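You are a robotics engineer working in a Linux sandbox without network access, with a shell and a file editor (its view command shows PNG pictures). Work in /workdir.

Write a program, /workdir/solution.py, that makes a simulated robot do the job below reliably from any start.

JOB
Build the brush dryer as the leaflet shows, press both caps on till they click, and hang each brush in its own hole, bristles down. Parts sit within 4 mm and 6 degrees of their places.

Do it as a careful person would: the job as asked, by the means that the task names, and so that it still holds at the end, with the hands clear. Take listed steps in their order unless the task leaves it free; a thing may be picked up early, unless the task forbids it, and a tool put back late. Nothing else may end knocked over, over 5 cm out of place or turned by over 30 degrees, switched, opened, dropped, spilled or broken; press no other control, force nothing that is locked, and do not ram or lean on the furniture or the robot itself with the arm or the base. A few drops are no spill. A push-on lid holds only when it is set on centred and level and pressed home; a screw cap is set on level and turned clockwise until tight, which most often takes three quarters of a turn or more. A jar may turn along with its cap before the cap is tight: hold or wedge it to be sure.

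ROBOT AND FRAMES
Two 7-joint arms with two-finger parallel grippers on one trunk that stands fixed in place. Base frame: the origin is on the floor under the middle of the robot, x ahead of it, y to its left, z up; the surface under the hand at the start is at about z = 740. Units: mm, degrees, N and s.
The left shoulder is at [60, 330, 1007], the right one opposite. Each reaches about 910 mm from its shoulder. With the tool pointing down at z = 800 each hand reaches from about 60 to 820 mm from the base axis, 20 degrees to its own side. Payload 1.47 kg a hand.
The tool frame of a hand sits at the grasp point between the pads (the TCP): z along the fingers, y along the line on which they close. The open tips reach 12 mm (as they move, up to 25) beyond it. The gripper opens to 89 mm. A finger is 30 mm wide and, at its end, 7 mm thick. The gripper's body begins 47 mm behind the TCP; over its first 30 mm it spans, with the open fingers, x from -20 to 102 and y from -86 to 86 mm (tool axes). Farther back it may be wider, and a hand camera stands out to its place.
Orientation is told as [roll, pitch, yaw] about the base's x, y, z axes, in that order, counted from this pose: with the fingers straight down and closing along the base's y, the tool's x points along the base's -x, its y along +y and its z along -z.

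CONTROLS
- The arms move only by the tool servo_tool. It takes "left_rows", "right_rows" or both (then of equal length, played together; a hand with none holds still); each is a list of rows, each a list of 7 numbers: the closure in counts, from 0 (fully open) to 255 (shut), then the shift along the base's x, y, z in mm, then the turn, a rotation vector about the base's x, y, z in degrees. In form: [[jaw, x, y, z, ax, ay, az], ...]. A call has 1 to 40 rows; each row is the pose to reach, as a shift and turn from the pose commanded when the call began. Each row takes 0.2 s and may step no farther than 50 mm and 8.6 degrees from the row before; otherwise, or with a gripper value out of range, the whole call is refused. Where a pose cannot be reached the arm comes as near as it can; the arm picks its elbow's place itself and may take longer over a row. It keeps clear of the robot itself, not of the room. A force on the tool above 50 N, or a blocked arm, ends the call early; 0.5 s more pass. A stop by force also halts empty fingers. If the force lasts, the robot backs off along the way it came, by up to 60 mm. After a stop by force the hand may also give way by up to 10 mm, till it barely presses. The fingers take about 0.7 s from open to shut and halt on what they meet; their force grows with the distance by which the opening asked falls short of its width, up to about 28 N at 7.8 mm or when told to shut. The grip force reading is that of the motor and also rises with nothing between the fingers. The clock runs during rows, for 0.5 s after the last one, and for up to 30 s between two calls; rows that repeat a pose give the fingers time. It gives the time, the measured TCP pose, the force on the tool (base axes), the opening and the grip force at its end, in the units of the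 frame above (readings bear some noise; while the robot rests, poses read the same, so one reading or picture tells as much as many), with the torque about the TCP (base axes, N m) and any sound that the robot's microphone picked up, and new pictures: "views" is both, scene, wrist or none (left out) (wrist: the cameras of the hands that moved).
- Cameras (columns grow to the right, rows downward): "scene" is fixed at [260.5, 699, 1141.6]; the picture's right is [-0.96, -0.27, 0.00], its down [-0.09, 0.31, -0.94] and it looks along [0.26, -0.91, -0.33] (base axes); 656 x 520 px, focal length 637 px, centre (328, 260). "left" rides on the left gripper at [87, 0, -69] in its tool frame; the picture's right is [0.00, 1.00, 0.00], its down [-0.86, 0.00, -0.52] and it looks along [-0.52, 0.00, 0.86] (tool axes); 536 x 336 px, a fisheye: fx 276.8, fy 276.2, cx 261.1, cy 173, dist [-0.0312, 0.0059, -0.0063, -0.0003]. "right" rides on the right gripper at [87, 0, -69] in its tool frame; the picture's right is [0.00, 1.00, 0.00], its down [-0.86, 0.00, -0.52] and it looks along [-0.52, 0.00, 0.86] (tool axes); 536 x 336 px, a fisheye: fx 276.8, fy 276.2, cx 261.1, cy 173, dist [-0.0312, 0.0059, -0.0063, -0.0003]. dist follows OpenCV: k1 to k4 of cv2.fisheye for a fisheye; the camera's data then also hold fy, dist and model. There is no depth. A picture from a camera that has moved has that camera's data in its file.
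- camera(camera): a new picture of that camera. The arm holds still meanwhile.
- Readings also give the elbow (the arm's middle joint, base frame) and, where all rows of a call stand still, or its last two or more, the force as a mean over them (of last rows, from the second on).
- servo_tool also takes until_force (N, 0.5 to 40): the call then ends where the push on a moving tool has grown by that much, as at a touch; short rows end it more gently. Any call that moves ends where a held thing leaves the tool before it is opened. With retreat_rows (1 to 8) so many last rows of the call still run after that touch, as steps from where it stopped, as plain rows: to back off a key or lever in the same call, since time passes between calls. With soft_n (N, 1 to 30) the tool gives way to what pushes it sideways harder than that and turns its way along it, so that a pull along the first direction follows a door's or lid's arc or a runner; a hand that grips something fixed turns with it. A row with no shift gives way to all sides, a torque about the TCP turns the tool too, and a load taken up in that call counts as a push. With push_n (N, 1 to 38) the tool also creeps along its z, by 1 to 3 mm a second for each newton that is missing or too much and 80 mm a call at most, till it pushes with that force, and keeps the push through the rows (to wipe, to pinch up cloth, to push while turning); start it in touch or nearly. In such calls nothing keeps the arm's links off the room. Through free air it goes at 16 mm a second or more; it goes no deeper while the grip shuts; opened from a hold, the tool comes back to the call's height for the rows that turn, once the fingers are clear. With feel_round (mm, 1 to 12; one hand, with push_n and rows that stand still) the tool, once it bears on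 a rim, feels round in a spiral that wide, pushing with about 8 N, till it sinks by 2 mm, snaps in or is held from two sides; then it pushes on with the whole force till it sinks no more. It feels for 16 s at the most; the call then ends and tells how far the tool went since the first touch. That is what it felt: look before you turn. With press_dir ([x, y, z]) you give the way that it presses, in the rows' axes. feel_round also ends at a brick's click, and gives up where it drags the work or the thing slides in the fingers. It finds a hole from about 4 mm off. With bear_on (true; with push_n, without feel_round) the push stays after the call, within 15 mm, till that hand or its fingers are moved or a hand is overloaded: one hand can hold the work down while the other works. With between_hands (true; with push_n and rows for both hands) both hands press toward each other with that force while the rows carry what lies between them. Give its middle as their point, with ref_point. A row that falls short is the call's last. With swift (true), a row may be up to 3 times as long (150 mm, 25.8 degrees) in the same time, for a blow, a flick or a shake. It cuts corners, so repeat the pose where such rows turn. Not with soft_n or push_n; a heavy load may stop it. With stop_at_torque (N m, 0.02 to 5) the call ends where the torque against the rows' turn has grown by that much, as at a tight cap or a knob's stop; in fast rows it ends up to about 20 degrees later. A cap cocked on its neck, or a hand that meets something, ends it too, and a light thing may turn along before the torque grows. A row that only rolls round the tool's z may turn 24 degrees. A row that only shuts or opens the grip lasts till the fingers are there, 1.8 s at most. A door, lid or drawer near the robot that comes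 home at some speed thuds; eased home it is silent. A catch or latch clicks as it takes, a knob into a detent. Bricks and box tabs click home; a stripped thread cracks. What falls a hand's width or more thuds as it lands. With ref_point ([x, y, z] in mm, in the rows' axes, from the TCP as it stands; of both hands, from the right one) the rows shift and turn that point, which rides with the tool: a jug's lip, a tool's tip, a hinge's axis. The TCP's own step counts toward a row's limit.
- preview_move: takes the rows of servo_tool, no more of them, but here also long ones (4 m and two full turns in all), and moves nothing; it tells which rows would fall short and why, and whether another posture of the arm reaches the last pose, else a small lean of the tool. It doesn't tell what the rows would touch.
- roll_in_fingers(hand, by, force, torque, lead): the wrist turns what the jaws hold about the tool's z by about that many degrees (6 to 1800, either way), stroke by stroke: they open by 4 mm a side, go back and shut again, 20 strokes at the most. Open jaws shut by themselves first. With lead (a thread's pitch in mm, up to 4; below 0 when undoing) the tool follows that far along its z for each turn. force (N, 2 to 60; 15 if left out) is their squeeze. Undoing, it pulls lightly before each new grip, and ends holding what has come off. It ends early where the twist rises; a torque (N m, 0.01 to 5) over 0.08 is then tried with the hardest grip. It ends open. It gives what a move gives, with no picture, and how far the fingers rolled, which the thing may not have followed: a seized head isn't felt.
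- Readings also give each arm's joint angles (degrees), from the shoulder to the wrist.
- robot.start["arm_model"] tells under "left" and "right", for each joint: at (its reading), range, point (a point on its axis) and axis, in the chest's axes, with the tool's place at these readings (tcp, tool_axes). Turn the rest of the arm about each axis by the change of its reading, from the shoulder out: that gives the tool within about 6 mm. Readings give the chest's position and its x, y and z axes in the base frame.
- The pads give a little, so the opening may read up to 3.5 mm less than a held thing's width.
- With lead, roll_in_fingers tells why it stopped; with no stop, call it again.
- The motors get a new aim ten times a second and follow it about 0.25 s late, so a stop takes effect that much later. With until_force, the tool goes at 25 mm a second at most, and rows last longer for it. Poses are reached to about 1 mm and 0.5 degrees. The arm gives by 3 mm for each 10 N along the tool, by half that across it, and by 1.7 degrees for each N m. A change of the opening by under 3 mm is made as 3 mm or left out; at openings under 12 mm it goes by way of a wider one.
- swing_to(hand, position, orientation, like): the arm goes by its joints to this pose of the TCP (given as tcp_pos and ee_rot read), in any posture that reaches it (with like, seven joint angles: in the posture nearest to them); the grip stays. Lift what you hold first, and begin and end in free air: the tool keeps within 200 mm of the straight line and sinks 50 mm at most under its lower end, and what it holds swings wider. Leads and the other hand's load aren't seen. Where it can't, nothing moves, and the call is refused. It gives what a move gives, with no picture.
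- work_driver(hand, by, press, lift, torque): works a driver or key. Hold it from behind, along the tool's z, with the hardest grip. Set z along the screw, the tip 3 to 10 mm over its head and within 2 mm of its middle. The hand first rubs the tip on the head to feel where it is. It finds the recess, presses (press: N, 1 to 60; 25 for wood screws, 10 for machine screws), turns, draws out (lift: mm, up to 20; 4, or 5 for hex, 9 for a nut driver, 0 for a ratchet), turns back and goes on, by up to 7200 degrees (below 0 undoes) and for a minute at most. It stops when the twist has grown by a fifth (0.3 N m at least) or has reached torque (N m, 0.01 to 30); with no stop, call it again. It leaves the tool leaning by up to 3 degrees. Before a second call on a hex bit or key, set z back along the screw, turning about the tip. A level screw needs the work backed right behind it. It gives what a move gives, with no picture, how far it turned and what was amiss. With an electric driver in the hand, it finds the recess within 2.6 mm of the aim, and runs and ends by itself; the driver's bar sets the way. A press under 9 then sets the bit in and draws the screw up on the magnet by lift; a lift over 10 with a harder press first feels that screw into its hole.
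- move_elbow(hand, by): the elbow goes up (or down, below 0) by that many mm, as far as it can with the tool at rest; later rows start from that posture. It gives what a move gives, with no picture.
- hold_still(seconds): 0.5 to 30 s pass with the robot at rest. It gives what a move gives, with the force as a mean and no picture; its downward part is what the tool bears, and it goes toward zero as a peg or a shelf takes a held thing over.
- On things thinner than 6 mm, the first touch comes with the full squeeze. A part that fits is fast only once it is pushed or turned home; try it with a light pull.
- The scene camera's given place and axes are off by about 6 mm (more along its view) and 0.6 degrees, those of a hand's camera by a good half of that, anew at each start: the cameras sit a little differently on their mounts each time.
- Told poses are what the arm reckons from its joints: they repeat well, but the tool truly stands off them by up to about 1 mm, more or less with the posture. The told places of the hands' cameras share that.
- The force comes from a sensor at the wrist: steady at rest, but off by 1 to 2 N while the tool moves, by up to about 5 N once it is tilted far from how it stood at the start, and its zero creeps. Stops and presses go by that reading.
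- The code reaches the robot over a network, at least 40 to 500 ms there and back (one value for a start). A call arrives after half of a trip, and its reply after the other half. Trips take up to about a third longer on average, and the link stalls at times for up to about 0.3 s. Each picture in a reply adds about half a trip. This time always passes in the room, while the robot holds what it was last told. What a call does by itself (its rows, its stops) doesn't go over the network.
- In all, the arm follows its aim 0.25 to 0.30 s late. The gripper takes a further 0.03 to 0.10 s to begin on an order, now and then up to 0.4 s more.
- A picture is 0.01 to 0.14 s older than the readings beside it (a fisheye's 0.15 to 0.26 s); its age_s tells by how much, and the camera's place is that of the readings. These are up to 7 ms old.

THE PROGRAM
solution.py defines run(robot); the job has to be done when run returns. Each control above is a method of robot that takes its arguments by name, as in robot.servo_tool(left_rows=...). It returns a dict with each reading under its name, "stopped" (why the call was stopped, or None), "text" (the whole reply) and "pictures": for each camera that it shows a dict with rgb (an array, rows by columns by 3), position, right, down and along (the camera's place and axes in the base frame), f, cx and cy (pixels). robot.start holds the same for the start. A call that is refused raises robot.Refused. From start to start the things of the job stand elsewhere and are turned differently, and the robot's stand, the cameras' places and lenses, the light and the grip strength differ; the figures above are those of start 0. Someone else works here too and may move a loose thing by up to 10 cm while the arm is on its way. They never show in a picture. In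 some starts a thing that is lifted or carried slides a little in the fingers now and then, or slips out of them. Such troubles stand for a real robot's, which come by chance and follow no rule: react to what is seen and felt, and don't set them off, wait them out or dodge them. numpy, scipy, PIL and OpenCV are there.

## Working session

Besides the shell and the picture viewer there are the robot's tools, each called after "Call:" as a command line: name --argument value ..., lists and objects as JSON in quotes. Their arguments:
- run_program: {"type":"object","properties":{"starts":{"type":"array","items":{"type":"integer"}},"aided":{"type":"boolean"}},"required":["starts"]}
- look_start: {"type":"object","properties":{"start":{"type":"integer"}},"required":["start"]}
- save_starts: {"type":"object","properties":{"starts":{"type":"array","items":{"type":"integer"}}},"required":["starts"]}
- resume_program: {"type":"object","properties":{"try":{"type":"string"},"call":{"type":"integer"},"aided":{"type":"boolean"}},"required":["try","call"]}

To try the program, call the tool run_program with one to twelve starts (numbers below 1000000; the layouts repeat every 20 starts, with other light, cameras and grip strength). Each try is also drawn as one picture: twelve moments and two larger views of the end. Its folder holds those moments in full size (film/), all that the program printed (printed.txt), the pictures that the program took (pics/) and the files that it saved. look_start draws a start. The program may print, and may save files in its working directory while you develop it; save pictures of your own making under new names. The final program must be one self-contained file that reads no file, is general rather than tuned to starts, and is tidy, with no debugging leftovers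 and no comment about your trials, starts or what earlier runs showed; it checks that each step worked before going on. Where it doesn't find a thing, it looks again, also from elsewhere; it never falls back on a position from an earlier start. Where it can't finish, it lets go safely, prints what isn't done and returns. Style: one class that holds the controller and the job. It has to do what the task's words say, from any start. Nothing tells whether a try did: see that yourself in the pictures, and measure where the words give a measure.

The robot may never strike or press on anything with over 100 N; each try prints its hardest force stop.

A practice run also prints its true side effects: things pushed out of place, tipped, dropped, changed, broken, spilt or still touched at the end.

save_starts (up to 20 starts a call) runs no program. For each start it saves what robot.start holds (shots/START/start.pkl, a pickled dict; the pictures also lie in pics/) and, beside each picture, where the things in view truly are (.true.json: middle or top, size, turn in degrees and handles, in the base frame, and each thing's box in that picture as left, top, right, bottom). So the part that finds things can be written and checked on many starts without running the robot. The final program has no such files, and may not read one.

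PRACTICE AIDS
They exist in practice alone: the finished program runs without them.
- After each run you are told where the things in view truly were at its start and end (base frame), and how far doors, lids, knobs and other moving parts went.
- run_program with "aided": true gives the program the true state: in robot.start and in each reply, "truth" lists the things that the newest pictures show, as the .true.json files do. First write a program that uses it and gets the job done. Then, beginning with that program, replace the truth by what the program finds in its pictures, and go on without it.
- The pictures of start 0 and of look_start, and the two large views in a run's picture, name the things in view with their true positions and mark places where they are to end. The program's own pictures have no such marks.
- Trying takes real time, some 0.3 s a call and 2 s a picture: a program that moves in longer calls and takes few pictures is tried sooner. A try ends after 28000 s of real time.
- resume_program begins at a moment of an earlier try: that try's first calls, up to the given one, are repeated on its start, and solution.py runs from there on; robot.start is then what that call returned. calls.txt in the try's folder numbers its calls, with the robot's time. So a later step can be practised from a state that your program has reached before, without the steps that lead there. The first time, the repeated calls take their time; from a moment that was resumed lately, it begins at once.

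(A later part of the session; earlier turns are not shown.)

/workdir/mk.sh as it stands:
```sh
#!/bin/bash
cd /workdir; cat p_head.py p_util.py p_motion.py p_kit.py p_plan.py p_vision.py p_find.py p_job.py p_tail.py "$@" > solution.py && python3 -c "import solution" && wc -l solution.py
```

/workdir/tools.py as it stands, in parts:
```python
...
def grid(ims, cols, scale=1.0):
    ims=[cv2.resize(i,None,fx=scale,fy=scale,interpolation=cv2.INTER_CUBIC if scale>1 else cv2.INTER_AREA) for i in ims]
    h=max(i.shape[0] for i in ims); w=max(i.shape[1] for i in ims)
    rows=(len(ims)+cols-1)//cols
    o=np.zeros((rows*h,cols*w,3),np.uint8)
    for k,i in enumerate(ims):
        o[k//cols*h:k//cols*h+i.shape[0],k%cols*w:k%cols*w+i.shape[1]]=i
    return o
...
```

Call:
run_program --starts '[100,101,102,103,104,105,106,107,108,109]' --aided false

```text
start 100: the program ran to its end; ended at 632 s after 463 calls; force stops 0; side effects: none; picture: runs/031_start100/film.png
truly, at the start (base frame, mm): brush rail middle [480.0, -55.0, 765.0], turned -90.0 degrees; square post middle [414.0, 30.0, 802.0], turned -90.0 degrees; square post middle [414.0, -140.0, 802.0], turned -90.0 degrees; pink blush brush middle [500.0, -262.0, 769.0], turned -90.0 degrees; black buffing brush middle [503.0, 196.0, 768.0], turned -90.0 degrees; teal contour brush middle [502.0, 112.0, 767.0], turned -90.0 degrees; red concealer brush middle [505.0, -304.0, 766.0], turned -90.0 degrees; purple blending brush middle [504.0, 154.0, 765.0], turned -90.0 degrees; yellow liner brush middle [508.0, -220.0, 764.0], turned -90.0 degrees; post cap middle [395.0, 151.0, 756.0], turned 178.0 degrees; post cap middle [421.0, -187.0, 756.0], turned -95.0 degrees; green work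 board middle [518.0, -55.0, 756.0], turned -90.0 degrees; dryer foot middle [573.0, -55.0, 761.0], turned -90.0 degrees; dryer leaflet middle [823.0, -38.0, 873.0], turned -93.0 degrees
truly, at the end (base frame, mm): brush rail middle [574.0, -55.0, 845.0], turned -90.0 degrees; square post middle [573.0, 63.0, 808.0], turned -90.0 degrees; square post middle [573.0, -173.0, 808.0], turned -90.0 degrees; pink blush brush middle [574.0, 33.0, 866.0], turned -99.0 degrees; black buffing brush middle [574.0, -2.0, 869.0], turned -86.0 degrees; teal contour brush middle [573.0, -38.0, 868.0], turned -69.0 degrees; red concealer brush middle [573.0, -73.0, 870.0], turned -96.0 degrees; purple blending brush middle [574.0, -108.0, 870.0], turned -97.0 degrees; yellow liner brush middle [573.0, -142.0, 873.0], turned -122.0 degrees; post cap middle [573.0, 63.0, 861.0], turned 178.0 degrees; post cap middle [573.0, -173.0, 861.0], turned -72.0 degrees
The dryer is built and all brushes hang in it.

start 101: the program ran to its end; ended at 868 s after 621 calls; force stops 0; side effects: none; picture: runs/031_start101/film.png
truly, at the start (base frame, mm): brush rail middle [430.0, -55.0, 765.0], turned -90.0 degrees; square post middle [364.0, 30.0, 802.0], turned -90.0 degrees; square post middle [364.0, -140.0, 802.0], turned -90.0 degrees; pink blush brush middle [450.0, -262.0, 769.0], turned -90.0 degrees; black buffing brush middle [453.0, 196.0, 768.0], turned -90.0 degrees; teal contour brush middle [452.0, 112.0, 767.0], turned -90.0 degrees; red concealer brush middle [455.0, -304.0, 766.0], turned -90.0 degrees; purple blending brush middle [454.0, 154.0, 765.0], turned -90.0 degrees; yellow liner brush middle [458.0, -220.0, 764.0], turned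 -90.0 degrees; post cap middle [289.0, -123.0, 749.0], turned 106.0 degrees; post cap middle [282.0, -167.0, 749.0], turned 150.0 degrees; green work board middle [468.0, -55.0, 756.0], turned -90.0 degrees; dryer foot middle [523.0, -55.0, 761.0], turned -90.0 degrees; dryer leaflet middle [736.0, -29.0, 873.0], turned -87.0 degrees
truly, at the end (base frame, mm): brush rail middle [523.0, -55.0, 845.0], turned -90.0 degrees; square post middle [524.0, 62.0, 808.0], turned -90.0 degrees; square post middle [523.0, -174.0, 808.0], turned -90.0 degrees; pink blush brush middle [524.0, 32.0, 866.0], turned -115.0 degrees; black buffing brush middle [523.0, -2.0, 869.0], turned -9.0 degrees; teal contour brush middle [523.0, -37.0, 868.0], turned -124.0 degrees; red concealer brush middle [523.0, -73.0, 870.0], turned 85.0 degrees; purple blending brush middle [523.0, -108.0, 870.0], turned -79.0 degrees; yellow liner brush middle [522.0, -144.0, 873.0], turned -125.0 degrees; post cap middle [524.0, 62.0, 861.0], turned 102.0 degrees; post cap middle [523.0, -174.0, 861.0], turned 147.0 degrees
rail: the right hand did not arrive (stopped in row 3 (right hand): the held thing left the tool; the commanded pose is now the measured one)
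purple brush: it is no longer seen in its seat
black brush: it is no longer seen in its seat
The dryer is built and all brushes hang in it.

start 102: the program ran to its end; ended at 1018 s after 701 calls; force stops 0; side effects: none; picture: runs/031_start102/film.png
truly, at the start (base frame, mm): brush rail middle [530.0, 45.0, 765.0], turned -90.0 degrees; square post middle [464.0, 130.0, 802.0], turned -90.0 degrees; square post middle [464.0, -40.0, 802.0], turned -90.0 degrees; pink blush brush middle [550.0, -162.0, 769.0], turned -90.0 degrees; black buffing brush middle [553.0, 296.0, 768.0], turned -90.0 degrees; teal contour brush middle [552.0, 212.0, 767.0], turned -90.0 degrees; red concealer brush middle [555.0, -204.0, 766.0], turned -90.0 degrees; purple blending brush middle [554.0, 254.0, 765.0], turned -90.0 degrees; yellow liner brush middle [558.0, -120.0, 764.0], turned -90.0 degrees; post cap middle [404.0, -124.0, 749.0], turned -84.0 degrees; post cap middle [409.0, 243.0, 749.0], turned 92.0 degrees; green work board middle [568.0, 45.0, 756.0], turned -90.0 degrees; dryer foot middle [623.0, 45.0, 761.0], turned -90.0 degrees
truly, at the end (base frame, mm): brush rail middle [623.0, 45.0, 845.0], turned -90.0 degrees; square post middle [622.0, 163.0, 808.0], turned -90.0 degrees; square post middle [623.0, -73.0, 808.0], turned -90.0 degrees; pink blush brush middle [550.0, -162.0, 769.0], turned -90.0 degrees; black buffing brush middle [553.0, 296.0, 768.0], turned -90.0 degrees; teal contour brush middle [552.0, 212.0, 767.0], turned -90.0 degrees; red concealer brush middle [555.0, -204.0, 766.0], turned -90.0 degrees; purple blending brush middle [554.0, 254.0, 765.0], turned -90.0 degrees; yellow liner brush middle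 [558.0, -120.0, 764.0], turned -90.0 degrees; post cap middle [404.0, -124.0, 749.0], turned -84.0 degrees; post cap middle [395.0, 288.0, 749.0], turned 58.0 degrees
left cap: it has slid too far in the fingers
left cap: it has slid too far in the fingers
left cap: it is nowhere to be seen
Not done: left cap, right cap, pink brush, black brush, teal brush, red brush, purple brush, yellow brush

start 103: the program ran to its end; ended at 790 s after 469 calls; force stops 0; side effects: none; picture: runs/031_start103/film.png
truly, at the start (base frame, mm): brush rail middle [530.0, -5.0, 765.0], turned -90.0 degrees; square post middle [464.0, 80.0, 802.0], turned -90.0 degrees; square post middle [464.0, -90.0, 802.0], turned -90.0 degrees; pink blush brush middle [550.0, -212.0, 769.0], turned -90.0 degrees; black buffing brush middle [553.0, 246.0, 768.0], turned -90.0 degrees; teal contour brush middle [552.0, 162.0, 767.0], turned -90.0 degrees; red concealer brush middle [555.0, -254.0, 766.0], turned -90.0 degrees; purple blending brush middle [554.0, 204.0, 765.0], turned -90.0 degrees; yellow liner brush middle [558.0, -170.0, 764.0], turned -90.0 degrees; post cap middle [549.0, 318.0, 749.0], turned -1.0 degrees; post cap middle [528.0, -311.0, 749.0], turned -175.0 degrees; green work board middle [568.0, -5.0, 756.0], turned -90.0 degrees; dryer foot middle [623.0, -5.0, 761.0], turned -90.0 degrees; dryer leaflet middle [853.0, 26.0, 873.0], turned -99.0 degrees
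truly, at the end (base frame, mm): brush rail middle [623.0, -5.0, 845.0], turned -90.0 degrees; square post middle [622.0, 113.0, 808.0], turned -90.0 degrees; square post middle [623.0, -123.0, 808.0], turned -90.0 degrees; pink blush brush middle [623.0, 83.0, 866.0], turned -98.0 degrees; black buffing brush middle [623.0, 47.0, 869.0], turned -89.0 degrees; teal contour brush middle [623.0, 12.0, 868.0], turned -68.0 degrees; red concealer brush middle [623.0, -22.0, 870.0], turned -96.0 degrees; purple blending brush middle [622.0, -57.0, 870.0], turned -96.0 degrees; yellow liner brush middle [622.0, -92.0, 873.0], turned -126.0 degrees; post cap middle [623.0, 113.0, 861.0], turned 4.0 degrees; post cap middle [623.0, -123.0, 861.0], turned -176.0 degrees
The dryer is built and all brushes hang in it.

start 104: the program ran to its end; ended at 605 s after 466 calls; force stops 0; side effects: none; picture: runs/031_start104/film.png
truly, at the start (base frame, mm): brush rail middle [430.0, -55.0, 765.0], turned -90.0 degrees; square post middle [364.0, 30.0, 802.0], turned -90.0 degrees; square post middle [364.0, -140.0, 802.0], turned -90.0 degrees; pink blush brush middle [450.0, -262.0, 769.0], turned -90.0 degrees; black buffing brush middle [453.0, 196.0, 768.0], turned -90.0 degrees; teal contour brush middle [452.0, 112.0, 767.0], turned -90.0 degrees; red concealer brush middle [455.0, -304.0, 766.0], turned -90.0 degrees; purple blending brush middle [454.0, 154.0, 765.0], turned -90.0 degrees; yellow liner brush middle [458.0, -220.0, 764.0], turned -90.0 degrees; post cap middle [345.0, -92.0, 756.0], turned 93.0 degrees; post cap middle [304.0, -14.0, 749.0], turned -116.0 degrees; green work board middle [468.0, -55.0, 756.0], turned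 -90.0 degrees; dryer foot middle [523.0, -55.0, 761.0], turned -90.0 degrees; dryer leaflet middle [774.0, -14.0, 873.0], turned -96.0 degrees
truly, at the end (base frame, mm): brush rail middle [523.0, -55.0, 845.0], turned -90.0 degrees; square post middle [523.0, 63.0, 808.0], turned -90.0 degrees; square post middle [523.0, -172.0, 808.0], turned -90.0 degrees; pink blush brush middle [523.0, 33.0, 866.0], turned -97.0 degrees; black buffing brush middle [523.0, -2.0, 869.0], turned -89.0 degrees; teal contour brush middle [523.0, -37.0, 868.0], turned -69.0 degrees; red concealer brush middle [523.0, -72.0, 870.0], turned -96.0 degrees; purple blending brush middle [523.0, -108.0, 870.0], turned -96.0 degrees; yellow liner brush middle [523.0, -142.0, 873.0], turned -124.0 degrees; post cap middle [523.0, -172.0, 861.0], turned 94.0 degrees; post cap middle [524.0, 63.0, 861.0], turned -118.0 degrees
The dryer is built and all brushes hang in it.

start 105: the program ran to its end; ended at 759 s after 558 calls; force stops 0; side effects: none; picture: runs/031_start105/film.png
truly, at the start (base frame, mm): brush rail middle [580.0, -105.0, 765.0], turned -90.0 degrees; square post middle [514.0, -20.0, 802.0], turned -90.0 degrees; square post middle [514.0, -190.0, 802.0], turned -90.0 degrees; pink blush brush middle [600.0, -312.0, 769.0], turned -90.0 degrees; black buffing brush middle [603.0, 146.0, 768.0], turned -90.0 degrees; teal contour brush middle [602.0, 62.0, 767.0], turned -90.0 degrees; red concealer brush middle [605.0, -354.0, 766.0], turned -90.0 degrees; purple blending brush middle [604.0, 104.0, 765.0], turned -90.0 degrees; yellow liner brush middle [608.0, -270.0, 764.0], turned -90.0 degrees; post cap middle [453.0, -253.0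, 749.0], turned -105.0 degrees; post cap middle [482.0, 66.0, 756.0], turned 40.0 degrees; green work board middle [618.0, -105.0, 756.0], turned -90.0 degrees; dryer foot middle [673.0, -105.0, 761.0], turned -90.0 degrees
truly, at the end (base frame, mm): brush rail middle [674.0, -105.0, 845.0], turned -90.0 degrees; square post middle [674.0, 13.0, 808.0], turned -90.0 degrees; square post middle [674.0, -223.0, 808.0], turned -90.0 degrees; pink blush brush middle [674.0, -18.0, 866.0], turned -150.0 degrees; black buffing brush middle [674.0, -52.0, 869.0], turned -175.0 degrees; teal contour brush middle [674.0, -88.0, 868.0], turned -69.0 degrees; red concealer brush middle [673.0, -123.0, 870.0], turned -96.0 degrees; purple blending brush middle [674.0, -158.0, 870.0], turned -96.0 degrees; yellow liner brush middle [673.0, -193.0, 873.0], turned -127.0 degrees; post cap middle [674.0, -223.0, 861.0], turned -105.0 degrees; post cap middle [674.0, 13.0, 861.0], turned 42.0 degrees
rail: the right hand did not arrive (stopped (right hand): the held thing left the tool; the commanded pose is now the measured one)
The dryer is built and all brushes hang in it.

start 106: the program ran to its end; ended at 679 s after 469 calls; force stops 0; side effects: none; picture: runs/031_start106/film.png
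truly, at the start (base frame, mm): brush rail middle [480.0, 45.0, 765.0], turned -90.0 degrees; square post middle [414.0, 130.0, 802.0], turned -90.0 degrees; square post middle [414.0, -40.0, 802.0], turned -90.0 degrees; pink blush brush middle [500.0, -162.0, 769.0], turned -90.0 degrees; black buffing brush middle [503.0, 296.0, 768.0], turned -90.0 degrees; teal contour brush middle [502.0, 212.0, 767.0], turned -90.0 degrees; red concealer brush middle [505.0, -204.0, 766.0], turned -90.0 degrees; purple blending brush middle [504.0, 254.0, 765.0], turned -90.0 degrees; yellow liner brush middle [508.0, -120.0, 764.0], turned -90.0 degrees; post cap middle [480.0, 345.0, 749.0], turned -25.0 degrees; post cap middle [416.0, -278.0, 749.0], turned 34.0 degrees; green work board middle [518.0, 45.0, 756.0], turned -90.0 degrees; dryer foot middle [573.0, 45.0, 761.0], turned -90.0 degrees
truly, at the end (base frame, mm): brush rail middle [574.0, 46.0, 845.0], turned -90.0 degrees; square post middle [573.0, 163.0, 808.0], turned -90.0 degrees; square post middle [573.0, -73.0, 808.0], turned -90.0 degrees; pink blush brush middle [573.0, 134.0, 866.0], turned -99.0 degrees; black buffing brush middle [574.0, 99.0, 869.0], turned -88.0 degrees; teal contour brush middle [573.0, 64.0, 868.0], turned -67.0 degrees; red concealer brush middle [574.0, 28.0, 870.0], turned -96.0 degrees; purple blending brush middle [573.0, -6.0, 870.0], turned -96.0 degrees; yellow liner brush middle [574.0, -41.0, 873.0], turned -122.0 degrees; post cap middle [573.0, 163.0, 861.0], turned -116.0 degrees; post cap middle [573.0, -73.0, 861.0], turned 33.0 degrees
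The dryer is built and all brushes hang in it.

start 107: the program ran to its end; ended at 792 s after 575 calls; force stops 0; side effects: none; picture: runs/031_start107/film.png
truly, at the start (base frame, mm): brush rail middle [380.0, 95.0, 765.0], turned -90.0 degrees; square post middle [314.0, 180.0, 802.0], turned -90.0 degrees; square post middle [314.0, 10.0, 802.0], turned -90.0 degrees; pink blush brush middle [400.0, -112.0, 769.0], turned -90.0 degrees; black buffing brush middle [403.0, 346.0, 768.0], turned -90.0 degrees; teal contour brush middle [402.0, 262.0, 767.0], turned -90.0 degrees; red concealer brush middle [405.0, -154.0, 766.0], turned -90.0 degrees; purple blending brush middle [404.0, 304.0, 765.0], turned -90.0 degrees; yellow liner brush middle [408.0, -70.0, 764.0], turned -90.0 degrees; post cap middle [262.0, 111.0, 749.0], turned 108.0 degrees; post cap middle [252.0, 43.0, 749.0], turned 129.0 degrees; green work board middle [418.0, 95.0, 756.0], turned -90.0 degrees; dryer foot middle [473.0, 95.0, 761.0], turned -90.0 degrees; dryer leaflet middle [726.0, 48.0, 873.0], turned -94.0 degrees
truly, at the end (base frame, mm): brush rail middle [473.0, 96.0, 845.0], turned -90.0 degrees; square post middle [473.0, 213.0, 808.0], turned -90.0 degrees; square post middle [473.0, -22.0, 808.0], turned -90.0 degrees; pink blush brush middle [473.0, 184.0, 866.0], turned -85.0 degrees; black buffing brush middle [473.0, 149.0, 869.0], turned -86.0 degrees; teal contour brush middle [473.0, 113.0, 868.0], turned -69.0 degrees; red concealer brush middle [473.0, 79.0, 870.0], turned -96.0 degrees; purple blending brush middle [473.0, 43.0, 870.0], turned -95.0 degrees; yellow liner brush middle [473.0, 9.0, 873.0], turned -126.0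 degrees; post cap middle [473.0, 213.0, 861.0], turned -75.0 degrees; post cap middle [473.0, -22.0, 861.0], turned 125.0 degrees
left cap: it is no longer seen in its seat
left cap: it is no longer seen in its seat
left cap: it is no longer seen in its seat
left cap: it is no longer seen in its seat
left cap: it is no longer seen in its seat
left cap: it is no longer seen in its seat
black brush: it is no longer seen in its seat
Not done: left cap, black brush

start 108: the program ran to its end; ended at 683 s after 465 calls; force stops 0; side effects: none; picture: runs/031_start108/film.png
truly, at the start (base frame, mm): brush rail middle [480.0, -55.0, 765.0], turned -90.0 degrees; square post middle [414.0, 30.0, 802.0], turned -90.0 degrees; square post middle [414.0, -140.0, 802.0], turned -90.0 degrees; pink blush brush middle [500.0, -262.0, 769.0], turned -90.0 degrees; black buffing brush middle [503.0, 196.0, 768.0], turned -90.0 degrees; teal contour brush middle [502.0, 112.0, 767.0], turned -90.0 degrees; red concealer brush middle [505.0, -304.0, 766.0], turned -90.0 degrees; purple blending brush middle [504.0, 154.0, 765.0], turned -90.0 degrees; yellow liner brush middle [508.0, -220.0, 764.0], turned -90.0 degrees; post cap middle [538.0, 258.0, 749.0], turned -168.0 degrees; post cap middle [355.0, -175.0, 749.0], turned 41.0 degrees; green work board middle [518.0, -55.0, 756.0], turned -90.0 degrees; dryer foot middle [573.0, -55.0, 761.0], turned -90.0 degrees; dryer leaflet middle [821.0, -82.0, 873.0], turned -81.0 degrees
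truly, at the end (base frame, mm): brush rail middle [572.0, -54.0, 845.0], turned -90.0 degrees; square post middle [573.0, 64.0, 808.0], turned -90.0 degrees; square post middle [573.0, -172.0, 808.0], turned -90.0 degrees; pink blush brush middle [572.0, 33.0, 866.0], turned -78.0 degrees; black buffing brush middle [572.0, -2.0, 869.0], turned -80.0 degrees; teal contour brush middle [572.0, -38.0, 868.0], turned -69.0 degrees; red concealer brush middle [573.0, -72.0, 870.0], turned -96.0 degrees; purple blending brush middle [572.0, -107.0, 870.0], turned -96.0 degrees; yellow liner brush middle [572.0, -142.0, 873.0], turned -126.0 degrees; post cap middle [573.0, 64.0, 861.0], turned -167.0 degrees; post cap middle [573.0, -172.0, 861.0], turned 38.0 degrees
The dryer is built and all brushes hang in it.

start 109: the program ran to its end; ended at 784 s after 562 calls; force stops 0; side effects: none; picture: runs/031_start109/film.png
truly, at the start (base frame, mm): brush rail middle [530.0, 45.0, 765.0], turned -90.0 degrees; square post middle [464.0, 130.0, 802.0], turned -90.0 degrees; square post middle [464.0, -40.0, 802.0], turned -90.0 degrees; pink blush brush middle [550.0, -162.0, 769.0], turned -90.0 degrees; black buffing brush middle [553.0, 296.0, 768.0], turned -90.0 degrees; teal contour brush middle [552.0, 212.0, 767.0], turned -90.0 degrees; red concealer brush middle [555.0, -204.0, 766.0], turned -90.0 degrees; purple blending brush middle [554.0, 254.0, 765.0], turned -90.0 degrees; yellow liner brush middle [558.0, -120.0, 764.0], turned -90.0 degrees; post cap middle [410.0, 265.0, 749.0], turned -89.0 degrees; post cap middle [447.0, -97.0, 756.0], turned 75.0 degrees; green work board middle [568.0, 45.0, 756.0], turned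 -90.0 degrees; dryer foot middle [623.0, 45.0, 761.0], turned -90.0 degrees
truly, at the end (base frame, mm): brush rail middle [623.0, 45.0, 845.0], turned -90.0 degrees; square post middle [623.0, 163.0, 808.0], turned -90.0 degrees; square post middle [623.0, -73.0, 808.0], turned -90.0 degrees; pink blush brush middle [623.0, 132.0, 866.0], turned -24.0 degrees; black buffing brush middle [623.0, 96.0, 869.0], turned -80.0 degrees; teal contour brush middle [623.0, 62.0, 868.0], turned -122.0 degrees; red concealer brush middle [623.0, 27.0, 870.0], turned -135.0 degrees; purple blending brush middle [623.0, -8.0, 870.0], turned -121.0 degrees; yellow liner brush middle [623.0, -42.0, 873.0], turned -120.0 degrees; post cap middle [623.0, 163.0, 861.0], turned 150.0 degrees; post cap middle [623.0, -73.0, 861.0], turned 72.0 degrees
black brush: the left hand did not arrive (stopped in row 3 (left hand): the held thing left the tool; the commanded pose is now the measured one)
The dryer is built and all brushes hang in it.
```

View /workdir/runs/031_start102/film.png

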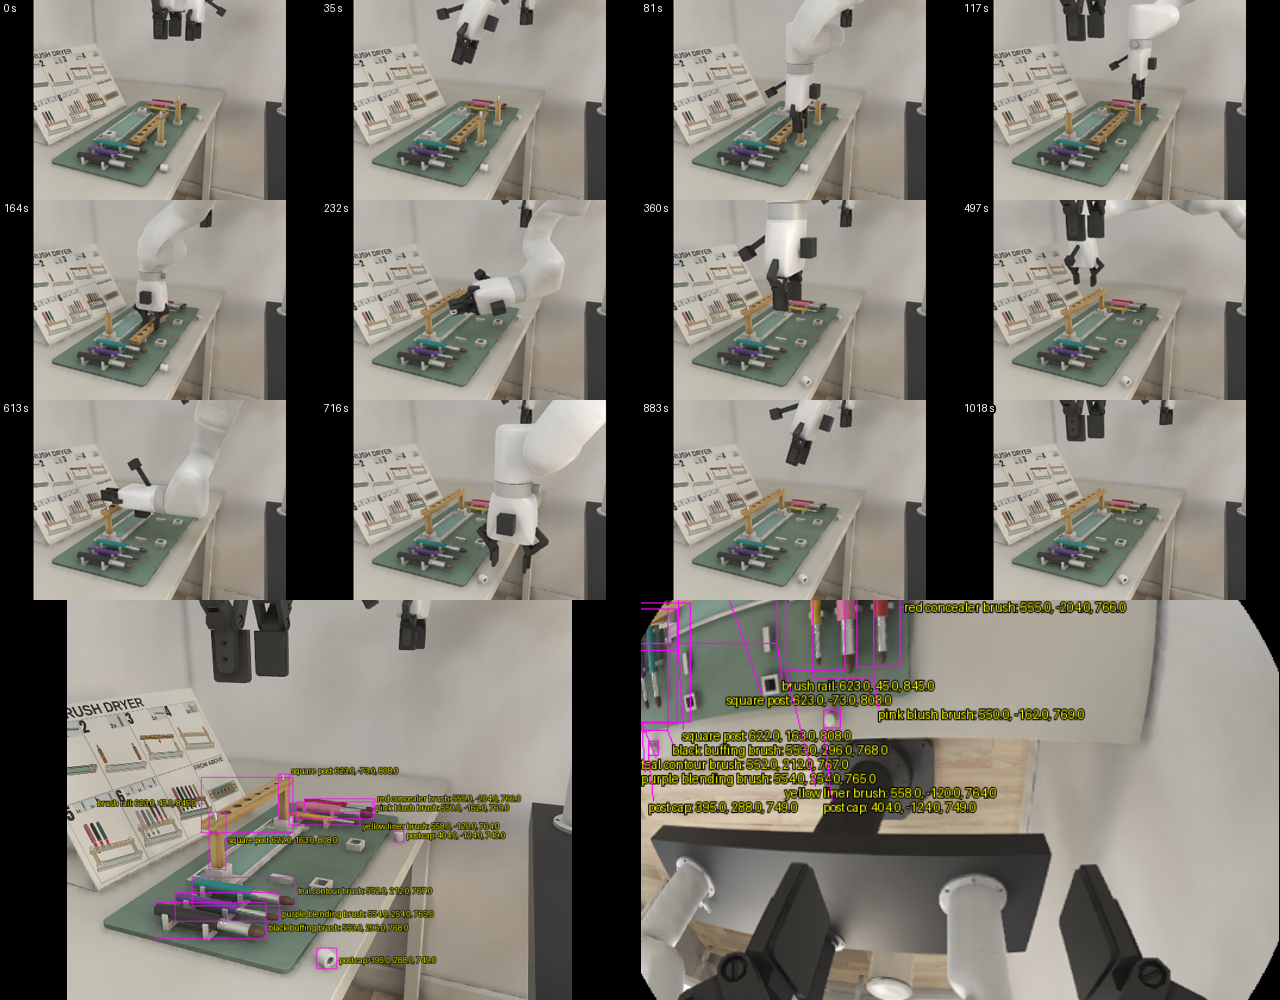

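```bash
cd /workdir && ls runs/031_start102 runs/031_start102/pics | head -150 | tr '\n' ' '; sed -n 1,5p runs/031_start102/calls.txt; cat tools.py
```

```text
runs/031_start102: calls.txt film film.png pics printed.txt solution.py  runs/031_start102/pics: 000_left.json 000_left.png 000_right.json 000_right.png 000_scene.json 000_scene.png 011_left.json 011_left.png 016_left.json 016_left.png 020_left.json 020_left.png 025_left.json 025_left.png 028_left.json 028_left.png 038_right.json 038_right.png 043_right.json 043_right.png 047_right.json 047_right.png 052_right.json 052_right.png 055_right.json 055_right.png 065_left.json 065_left.png 070_left.json 070_left.png 080_left.json 080_left.png 089_left.json 089_left.png 091_left.json 091_left.png 101_right.json 101_right.png 105_right.json 105_right.png 115_right.json 115_right.png 127_right.json 127_right.png 129_right.json 129_right.png 138_left.json 138_left.png 143_left.json 143_left.png 152_left.json 152_left.png 160_left.json 160_left.png 162_left.json 162_left.png 168_left.json 168_left.png 173_left.json 173_left.png 176_left.json 176_left.png 182_left.json 182_left.png 187_left.json 187_left.png 201_left.json 201_left.png 219_left.json 219_left.png 225_left.json 225_left.png 228_left.json 228_left.png 232_left.json 232_left.png 237_left.json 237_left.png 241_left.json 241_left.png 244_left.json 244_left.png 248_left.json 248_left.png 255_right.json 255_right.png 259_right.json 259_right.png 263_right.json 263_right.png 267_right.json 267_right.png 270_right.json 270_right.png 278_left.json 278_left.png 283_left.json 283_left.png 286_left.json 286_left.png 294_right.json 294_right.png 300_right.json 300_right.png 305_right.json 305_right.png 312_left.json 312_left.png 316_left.json 316_left.png 320_left.json 320_left.png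 324_left.json 324_left.png 328_left.json 328_left.png 336_right.json 336_right.png 340_right.json 340_right.png 343_right.json 343_right.png 347_right.json 347_right.png 351_right.json 351_right.png 359_left.json 359_left.png 363_left.json 363_left.png 366_left.json 366_left.png 374_right.json 374_right.png 380_right.json 380_right.png 384_right.json 384_right.png 389_right.json 389_right.png 393_right.json 1 2.4 s swing_to
2 4.8 s swing_to
3 7.2 s swing_to
4 9.6 s swing_to
5 11.0 s swing_to
import cv2, numpy as np, pickle, json
def grid(ims, cols, scale=1.0):
    ims=[cv2.resize(i,None,fx=scale,fy=scale,interpolation=cv2.INTER_CUBIC if scale>1 else cv2.INTER_AREA) for i in ims]
    h=max(i.shape[0] for i in ims); w=max(i.shape[1] for i in ims)
    rows=(len(ims)+cols-1)//cols
    o=np.zeros((rows*h,cols*w,3),np.uint8)
    for k,i in enumerate(ims):
        o[k//cols*h:k//cols*h+i.shape[0],k%cols*w:k%cols*w+i.shape[1]]=i
    return o
def truth(s):
    d={}
    for c in ('left','right','scene'):
        for t in json.load(open(f'shots/{s}/pics/000_{c}.true.json'))['things']:
            d[(t['name'],tuple(t['centre']))]=t
    return list(d.values())
def load(run): return pickle.load(open(f'runs/{run}/log.pkl','rb'))
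def bgr(e): return np.ascontiguousarray(e['pic']['rgb'][:,:,::-1])
from scipy.spatial.transform import Rotation as Rot
class Cam:
    def __init__(s,pic,corr=None):
        s.pic=pic; s.c=np.array(pic['position'],float)
        M=np.array([pic['right'],pic['down'],pic['along']],float).T
        u,_,vt=np.linalg.svd(M); s.R=u@vt
        if corr is not None:
            s.c=s.c+s.R@corr[:3]; s.R=s.R@Rot.from_rotvec(corr[3:],degrees=True).as_matrix()
        s.fish='dist' in pic
    def proj(s,P):
        q=(np.asarray(P,float)-s.c)@s.R; p=s.pic
        if not s.fish: return np.stack([p['cx']+p['f']*q[...,0]/q[...,2],p['cy']+p['f']*q[...,1]/q[...,2]],-1)
        r=np.hypot(q[...,0],q[...,1])+1e-9; t=np.arctan2(r,q[...,2]); k=p['dist']; t2=t*t
        d=t*(1+t2*(k[0]+t2*(k[1]+t2*(k[2]+t2*k[3]))))/r
        return np.stack([p['cx']+p['f']*d*q[...,0],p['cy']+p['fy']*d*q[...,1]],-1)
    def ray(s,uv):
        uv=np.asarray(uv,float); p=s.pic
        a=(uv[...,0]-p['cx'])/p['f']; b=(uv[...,1]-p['cy'])/p.get('fy',p['f'])
        if not s.fish: v=np.stack([a,b,np.ones_like(a)],-1); v/=np.linalg.norm(v,axis=-1,keepdims=True); return v@s.R.T
        d=np.hypot(a,b)+1e-12; t=d.copy(); k=p['dist']
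        for _ in range(12):
            t2=t*t; t=d/(1+t2*(k[0]+t2*(k[1]+t2*(k[2]+t2*k[3]))))
        return np.stack([np.sin(t)*a/d,np.sin(t)*b/d,np.cos(t)],-1)@s.R.T
    def hit(s,uv,z):
        v=s.ray(uv); return s.c+v*((z-s.c[2])/v[...,2])[...,None]
def plane(cam,o,eu,ev,ur,vr,k=4,ticks=10):
    u=np.arange(ur[0],ur[1],1/k); v=np.arange(vr[0],vr[1],1/k)
    P=np.array(o,float)+u[None,:,None]*np.array(eu,float)+v[:,None,None]*np.array(ev,float)
    m=cam.proj(P).astype(np.float32)
    im=cv2.remap(np.ascontiguousarray(cam.pic['rgb'][:,:,::-1]),m[...,0],m[...,1],cv2.INTER_CUBIC)
    if ticks:
        o2=im.copy()
        for a in np.arange(np.ceil(ur[0]/ticks)*ticks,ur[1],ticks):
            x=int(round((a-ur[0])*k)); cv2.line(o2,(x,0),(x,im.shape[0]),(0,255,255),1); cv2.putText(im,str(int(a)),(x+1,10),0,.35,(0,0,255),1)
        for a in np.arange(np.ceil(vr[0]/ticks)*ticks,vr[1],ticks):
            y=int(round((a-vr[0])*k)); cv2.line(o2,(0,y),(im.shape[1],y),(0,255,255),1); cv2.putText(im,str(int(a)),(1,y-1),0,.35,(0,0,255),1)
        im=cv2.addWeighted(im,.75,o2,.25,0)
    return im
```

```bash
cd /workdir && ls runs/031_start102/pics/*.png | sed 's/.*\///' | awk -F_ '$1>380' | tr '\n' ' '; cat runs/031_start102/pics/201_left.json; python3 -c "
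from tools import *
r='runs/031_start102/pics/'
ims=[]
for n in '168_left 173_left 176_left 182_left 187_left 201_left 219_left 225_left 228_left'.split():
    im=cv2.imread(r+n+'.png'); cv2.putText(im,n,(5,20),0,.7,(0,0,255),2); ims.append(im)
cv2.imwrite('v/a.png',grid(ims,3,1))"
```

```text
384_right.png 389_right.png 393_right.png 400_left.png 404_left.png 408_left.png 412_left.png 415_left.png 422_right.png 426_right.png 429_right.png 434_right.png 437_right.png 444_left.png 448_left.png 452_left.png 457_left.png 462_left.png 475_left.png 489_left.png 493_left.png 497_left.png 501_left.png 505_left.png 509_left.png 512_left.png 515_left.png 523_right.png 527_right.png 530_right.png 533_right.png 536_right.png 543_left.png 548_left.png 551_left.png 555_left.png 559_left.png 562_left.png 566_left.png 570_left.png 578_right.png 582_right.png 585_right.png 589_right.png 593_right.png 600_left.png 605_left.png 608_left.png 615_right.png 621_right.png 625_right.png 634_left.png 638_left.png 643_left.png 650_left.png 654_left.png 657_left.png 661_left.png 664_left.png 672_right.png 676_right.png 679_right.png 682_right.png 685_right.png 692_left.png 696_left.png 700_left.png 707_right.png 713_right.png 717_right.png 721_right.png 725_right.png 730_right.png 742_left.png 754_right.png {"position": [537.1, 162.8, 987.4], "right": [-0.0016, -1.0, -0.0083], "down": [-0.5394, 0.0078, -0.842], "along": [0.842, 0.0032, -0.5394], "f": 276.8, "cx": 261.1, "cy": 173.0, "fy": 276.2, "dist": [-0.0312, 0.0059, -0.0063, -0.0003], "model": "fisheye", "age_s": 0.171}
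```

View /workdir/v/a.png

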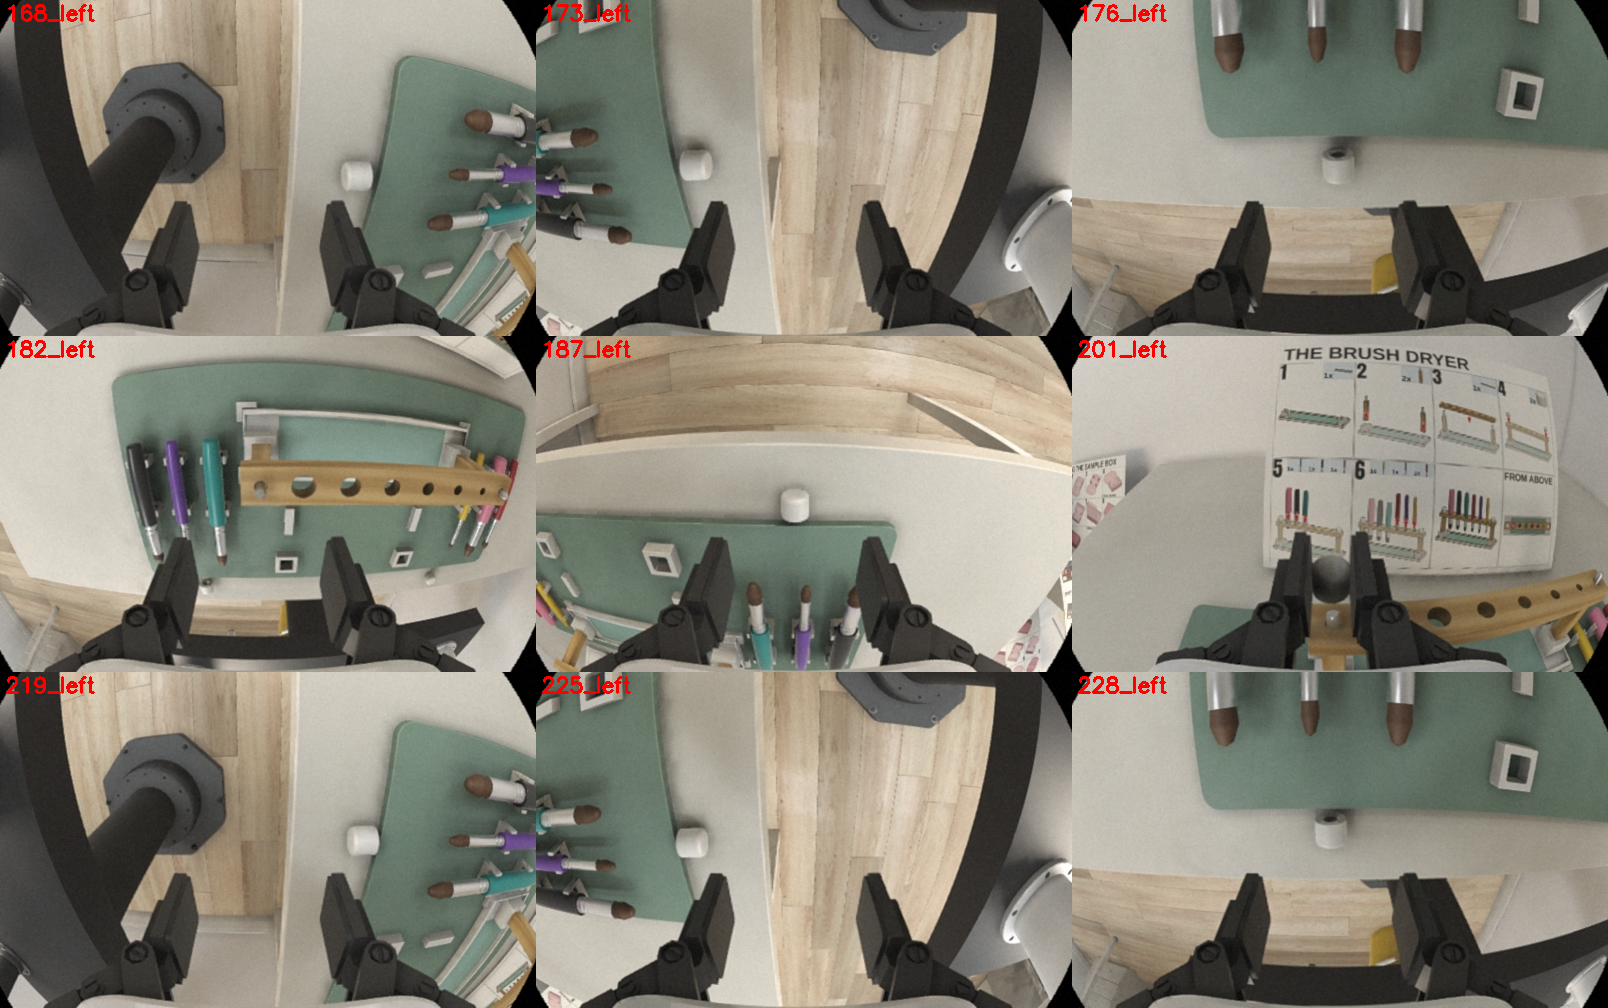

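```bash
cd /workdir && python3 -c "
from tools import *
r='runs/031_start102/pics/'
ims=[]
for n in '444_left 448_left 452_left 462_left 475_left 489_left 493_left 497_left 543_left'.split():
    im=cv2.imread(r+n+'.png'); cv2.putText(im,n,(5,20),0,.7,(0,0,255),2); ims.append(im)
cv2.imwrite('v/a.png',grid(ims,3,1))
ims=[cv2.imread(r+n+'.png')[170:300,190:330] for n in ('201_left','475_left')]
cv2.imwrite('v/b.png',grid(ims,2,4))
"; sed -n 186,216p runs/031_start102/calls.txt | tr '\n' ';'
```

```text
186 272.3 s swing_to;187 274.3 s swing_to;188 276.4 s swing_to;189 277.6 s hold_still;190 277.7 s camera;191 280.5 s swing_to;192 281.6 s hold_still;193 281.8 s camera;194 284.6 s swing_to;195 285.7 s swing_to;196 286.8 s hold_still;197 287.0 s camera;198 289.5 s swing_to;199 291.2 s swing_to;200 292.5 s hold_still;201 292.6 s camera;202 294.6 s swing_to;203 296.4 s swing_to;204 297.5 s hold_still;205 297.7 s camera;206 300.5 s swing_to;207 301.7 s hold_still;208 301.8 s camera;209 304.1 s swing_to;210 305.3 s hold_still;211 305.4 s camera;212 306.8 s swing_to;213 308.1 s swing_to;214 310.2 s swing_to;215 311.6 s swing_to;216 313.8 s swing_to;
```

View /workdir/v/a.png

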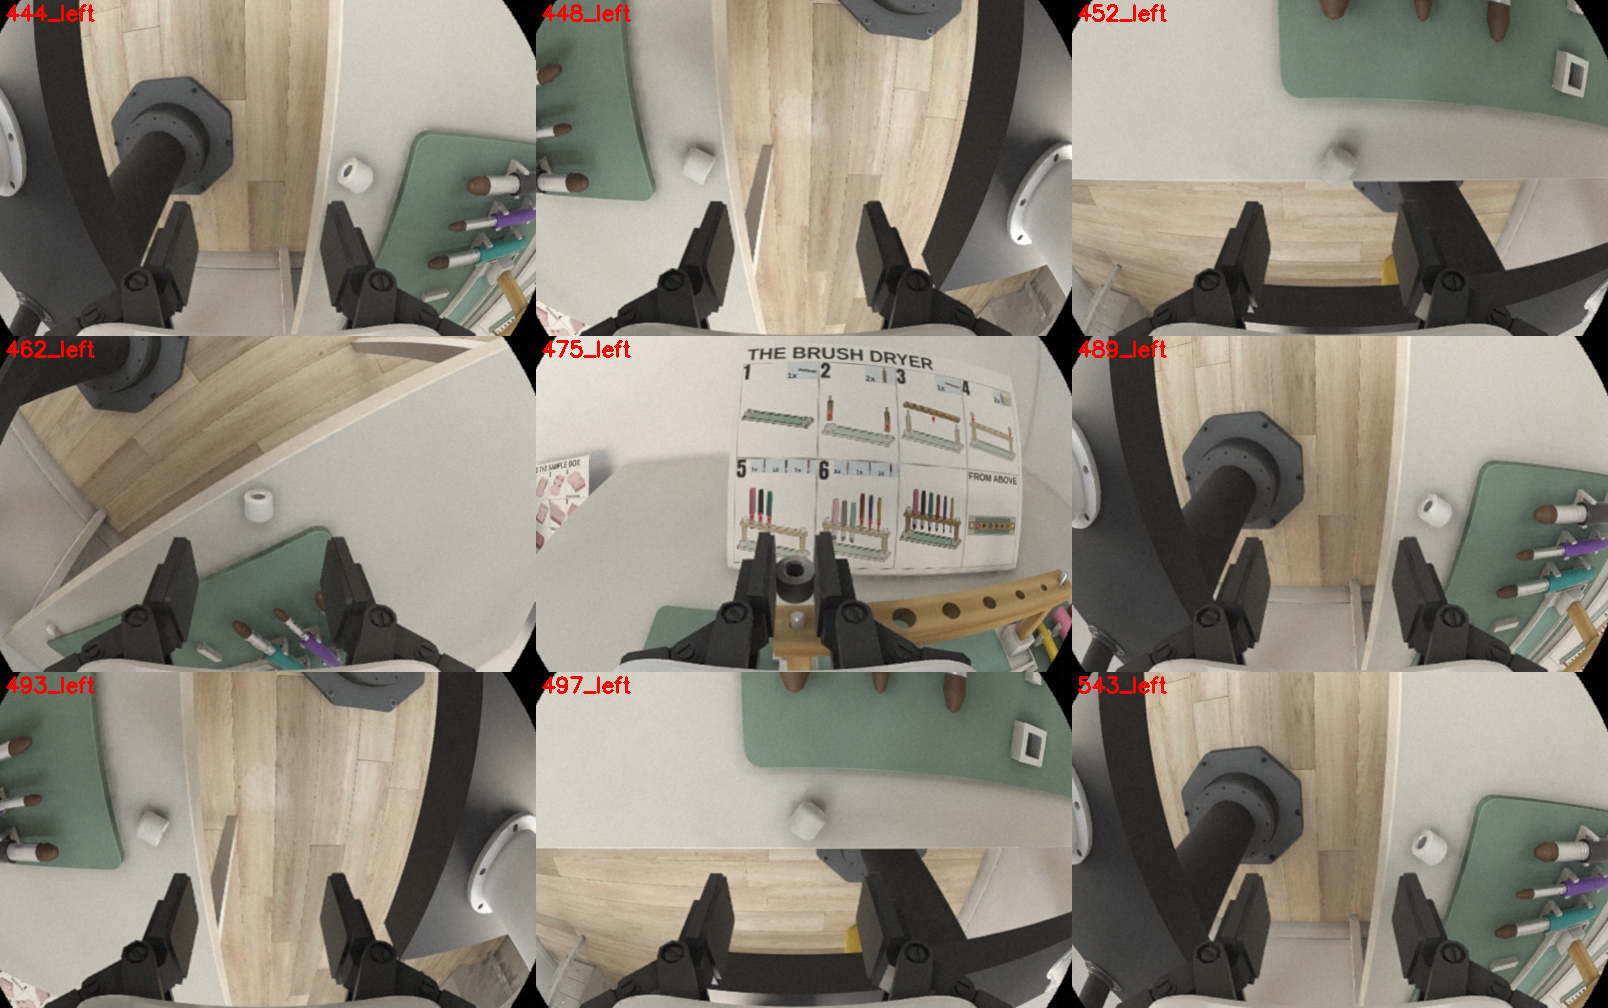

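View /workdir/v/b.png

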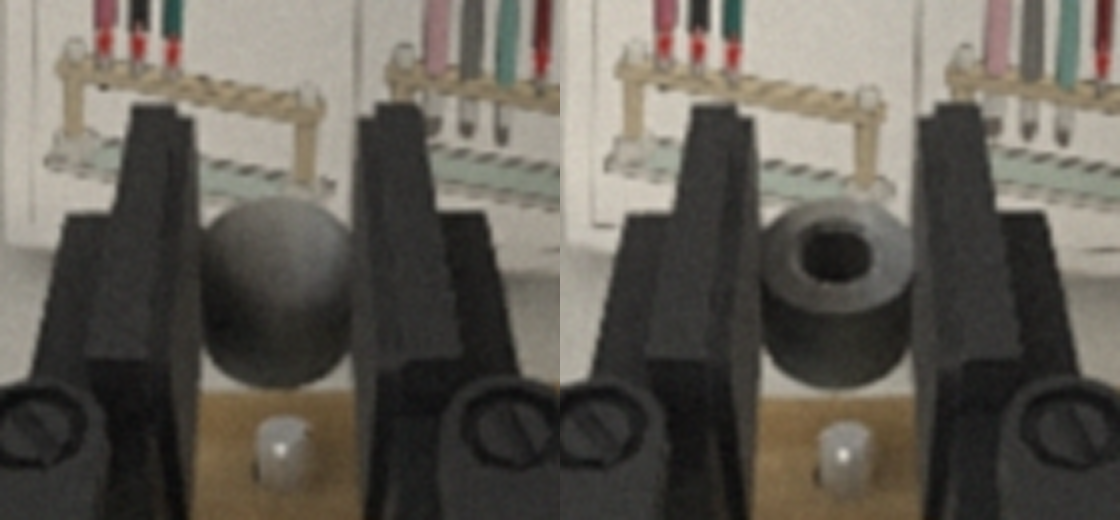

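```bash
cd /workdir
(cat x3.py; echo "SEED=0; LIMIT=1; CHANCE=dict(); NOBRUSH=True") > xa.py; ./mk.sh dev.py xa.py
```

```text
1152 solution.py
```

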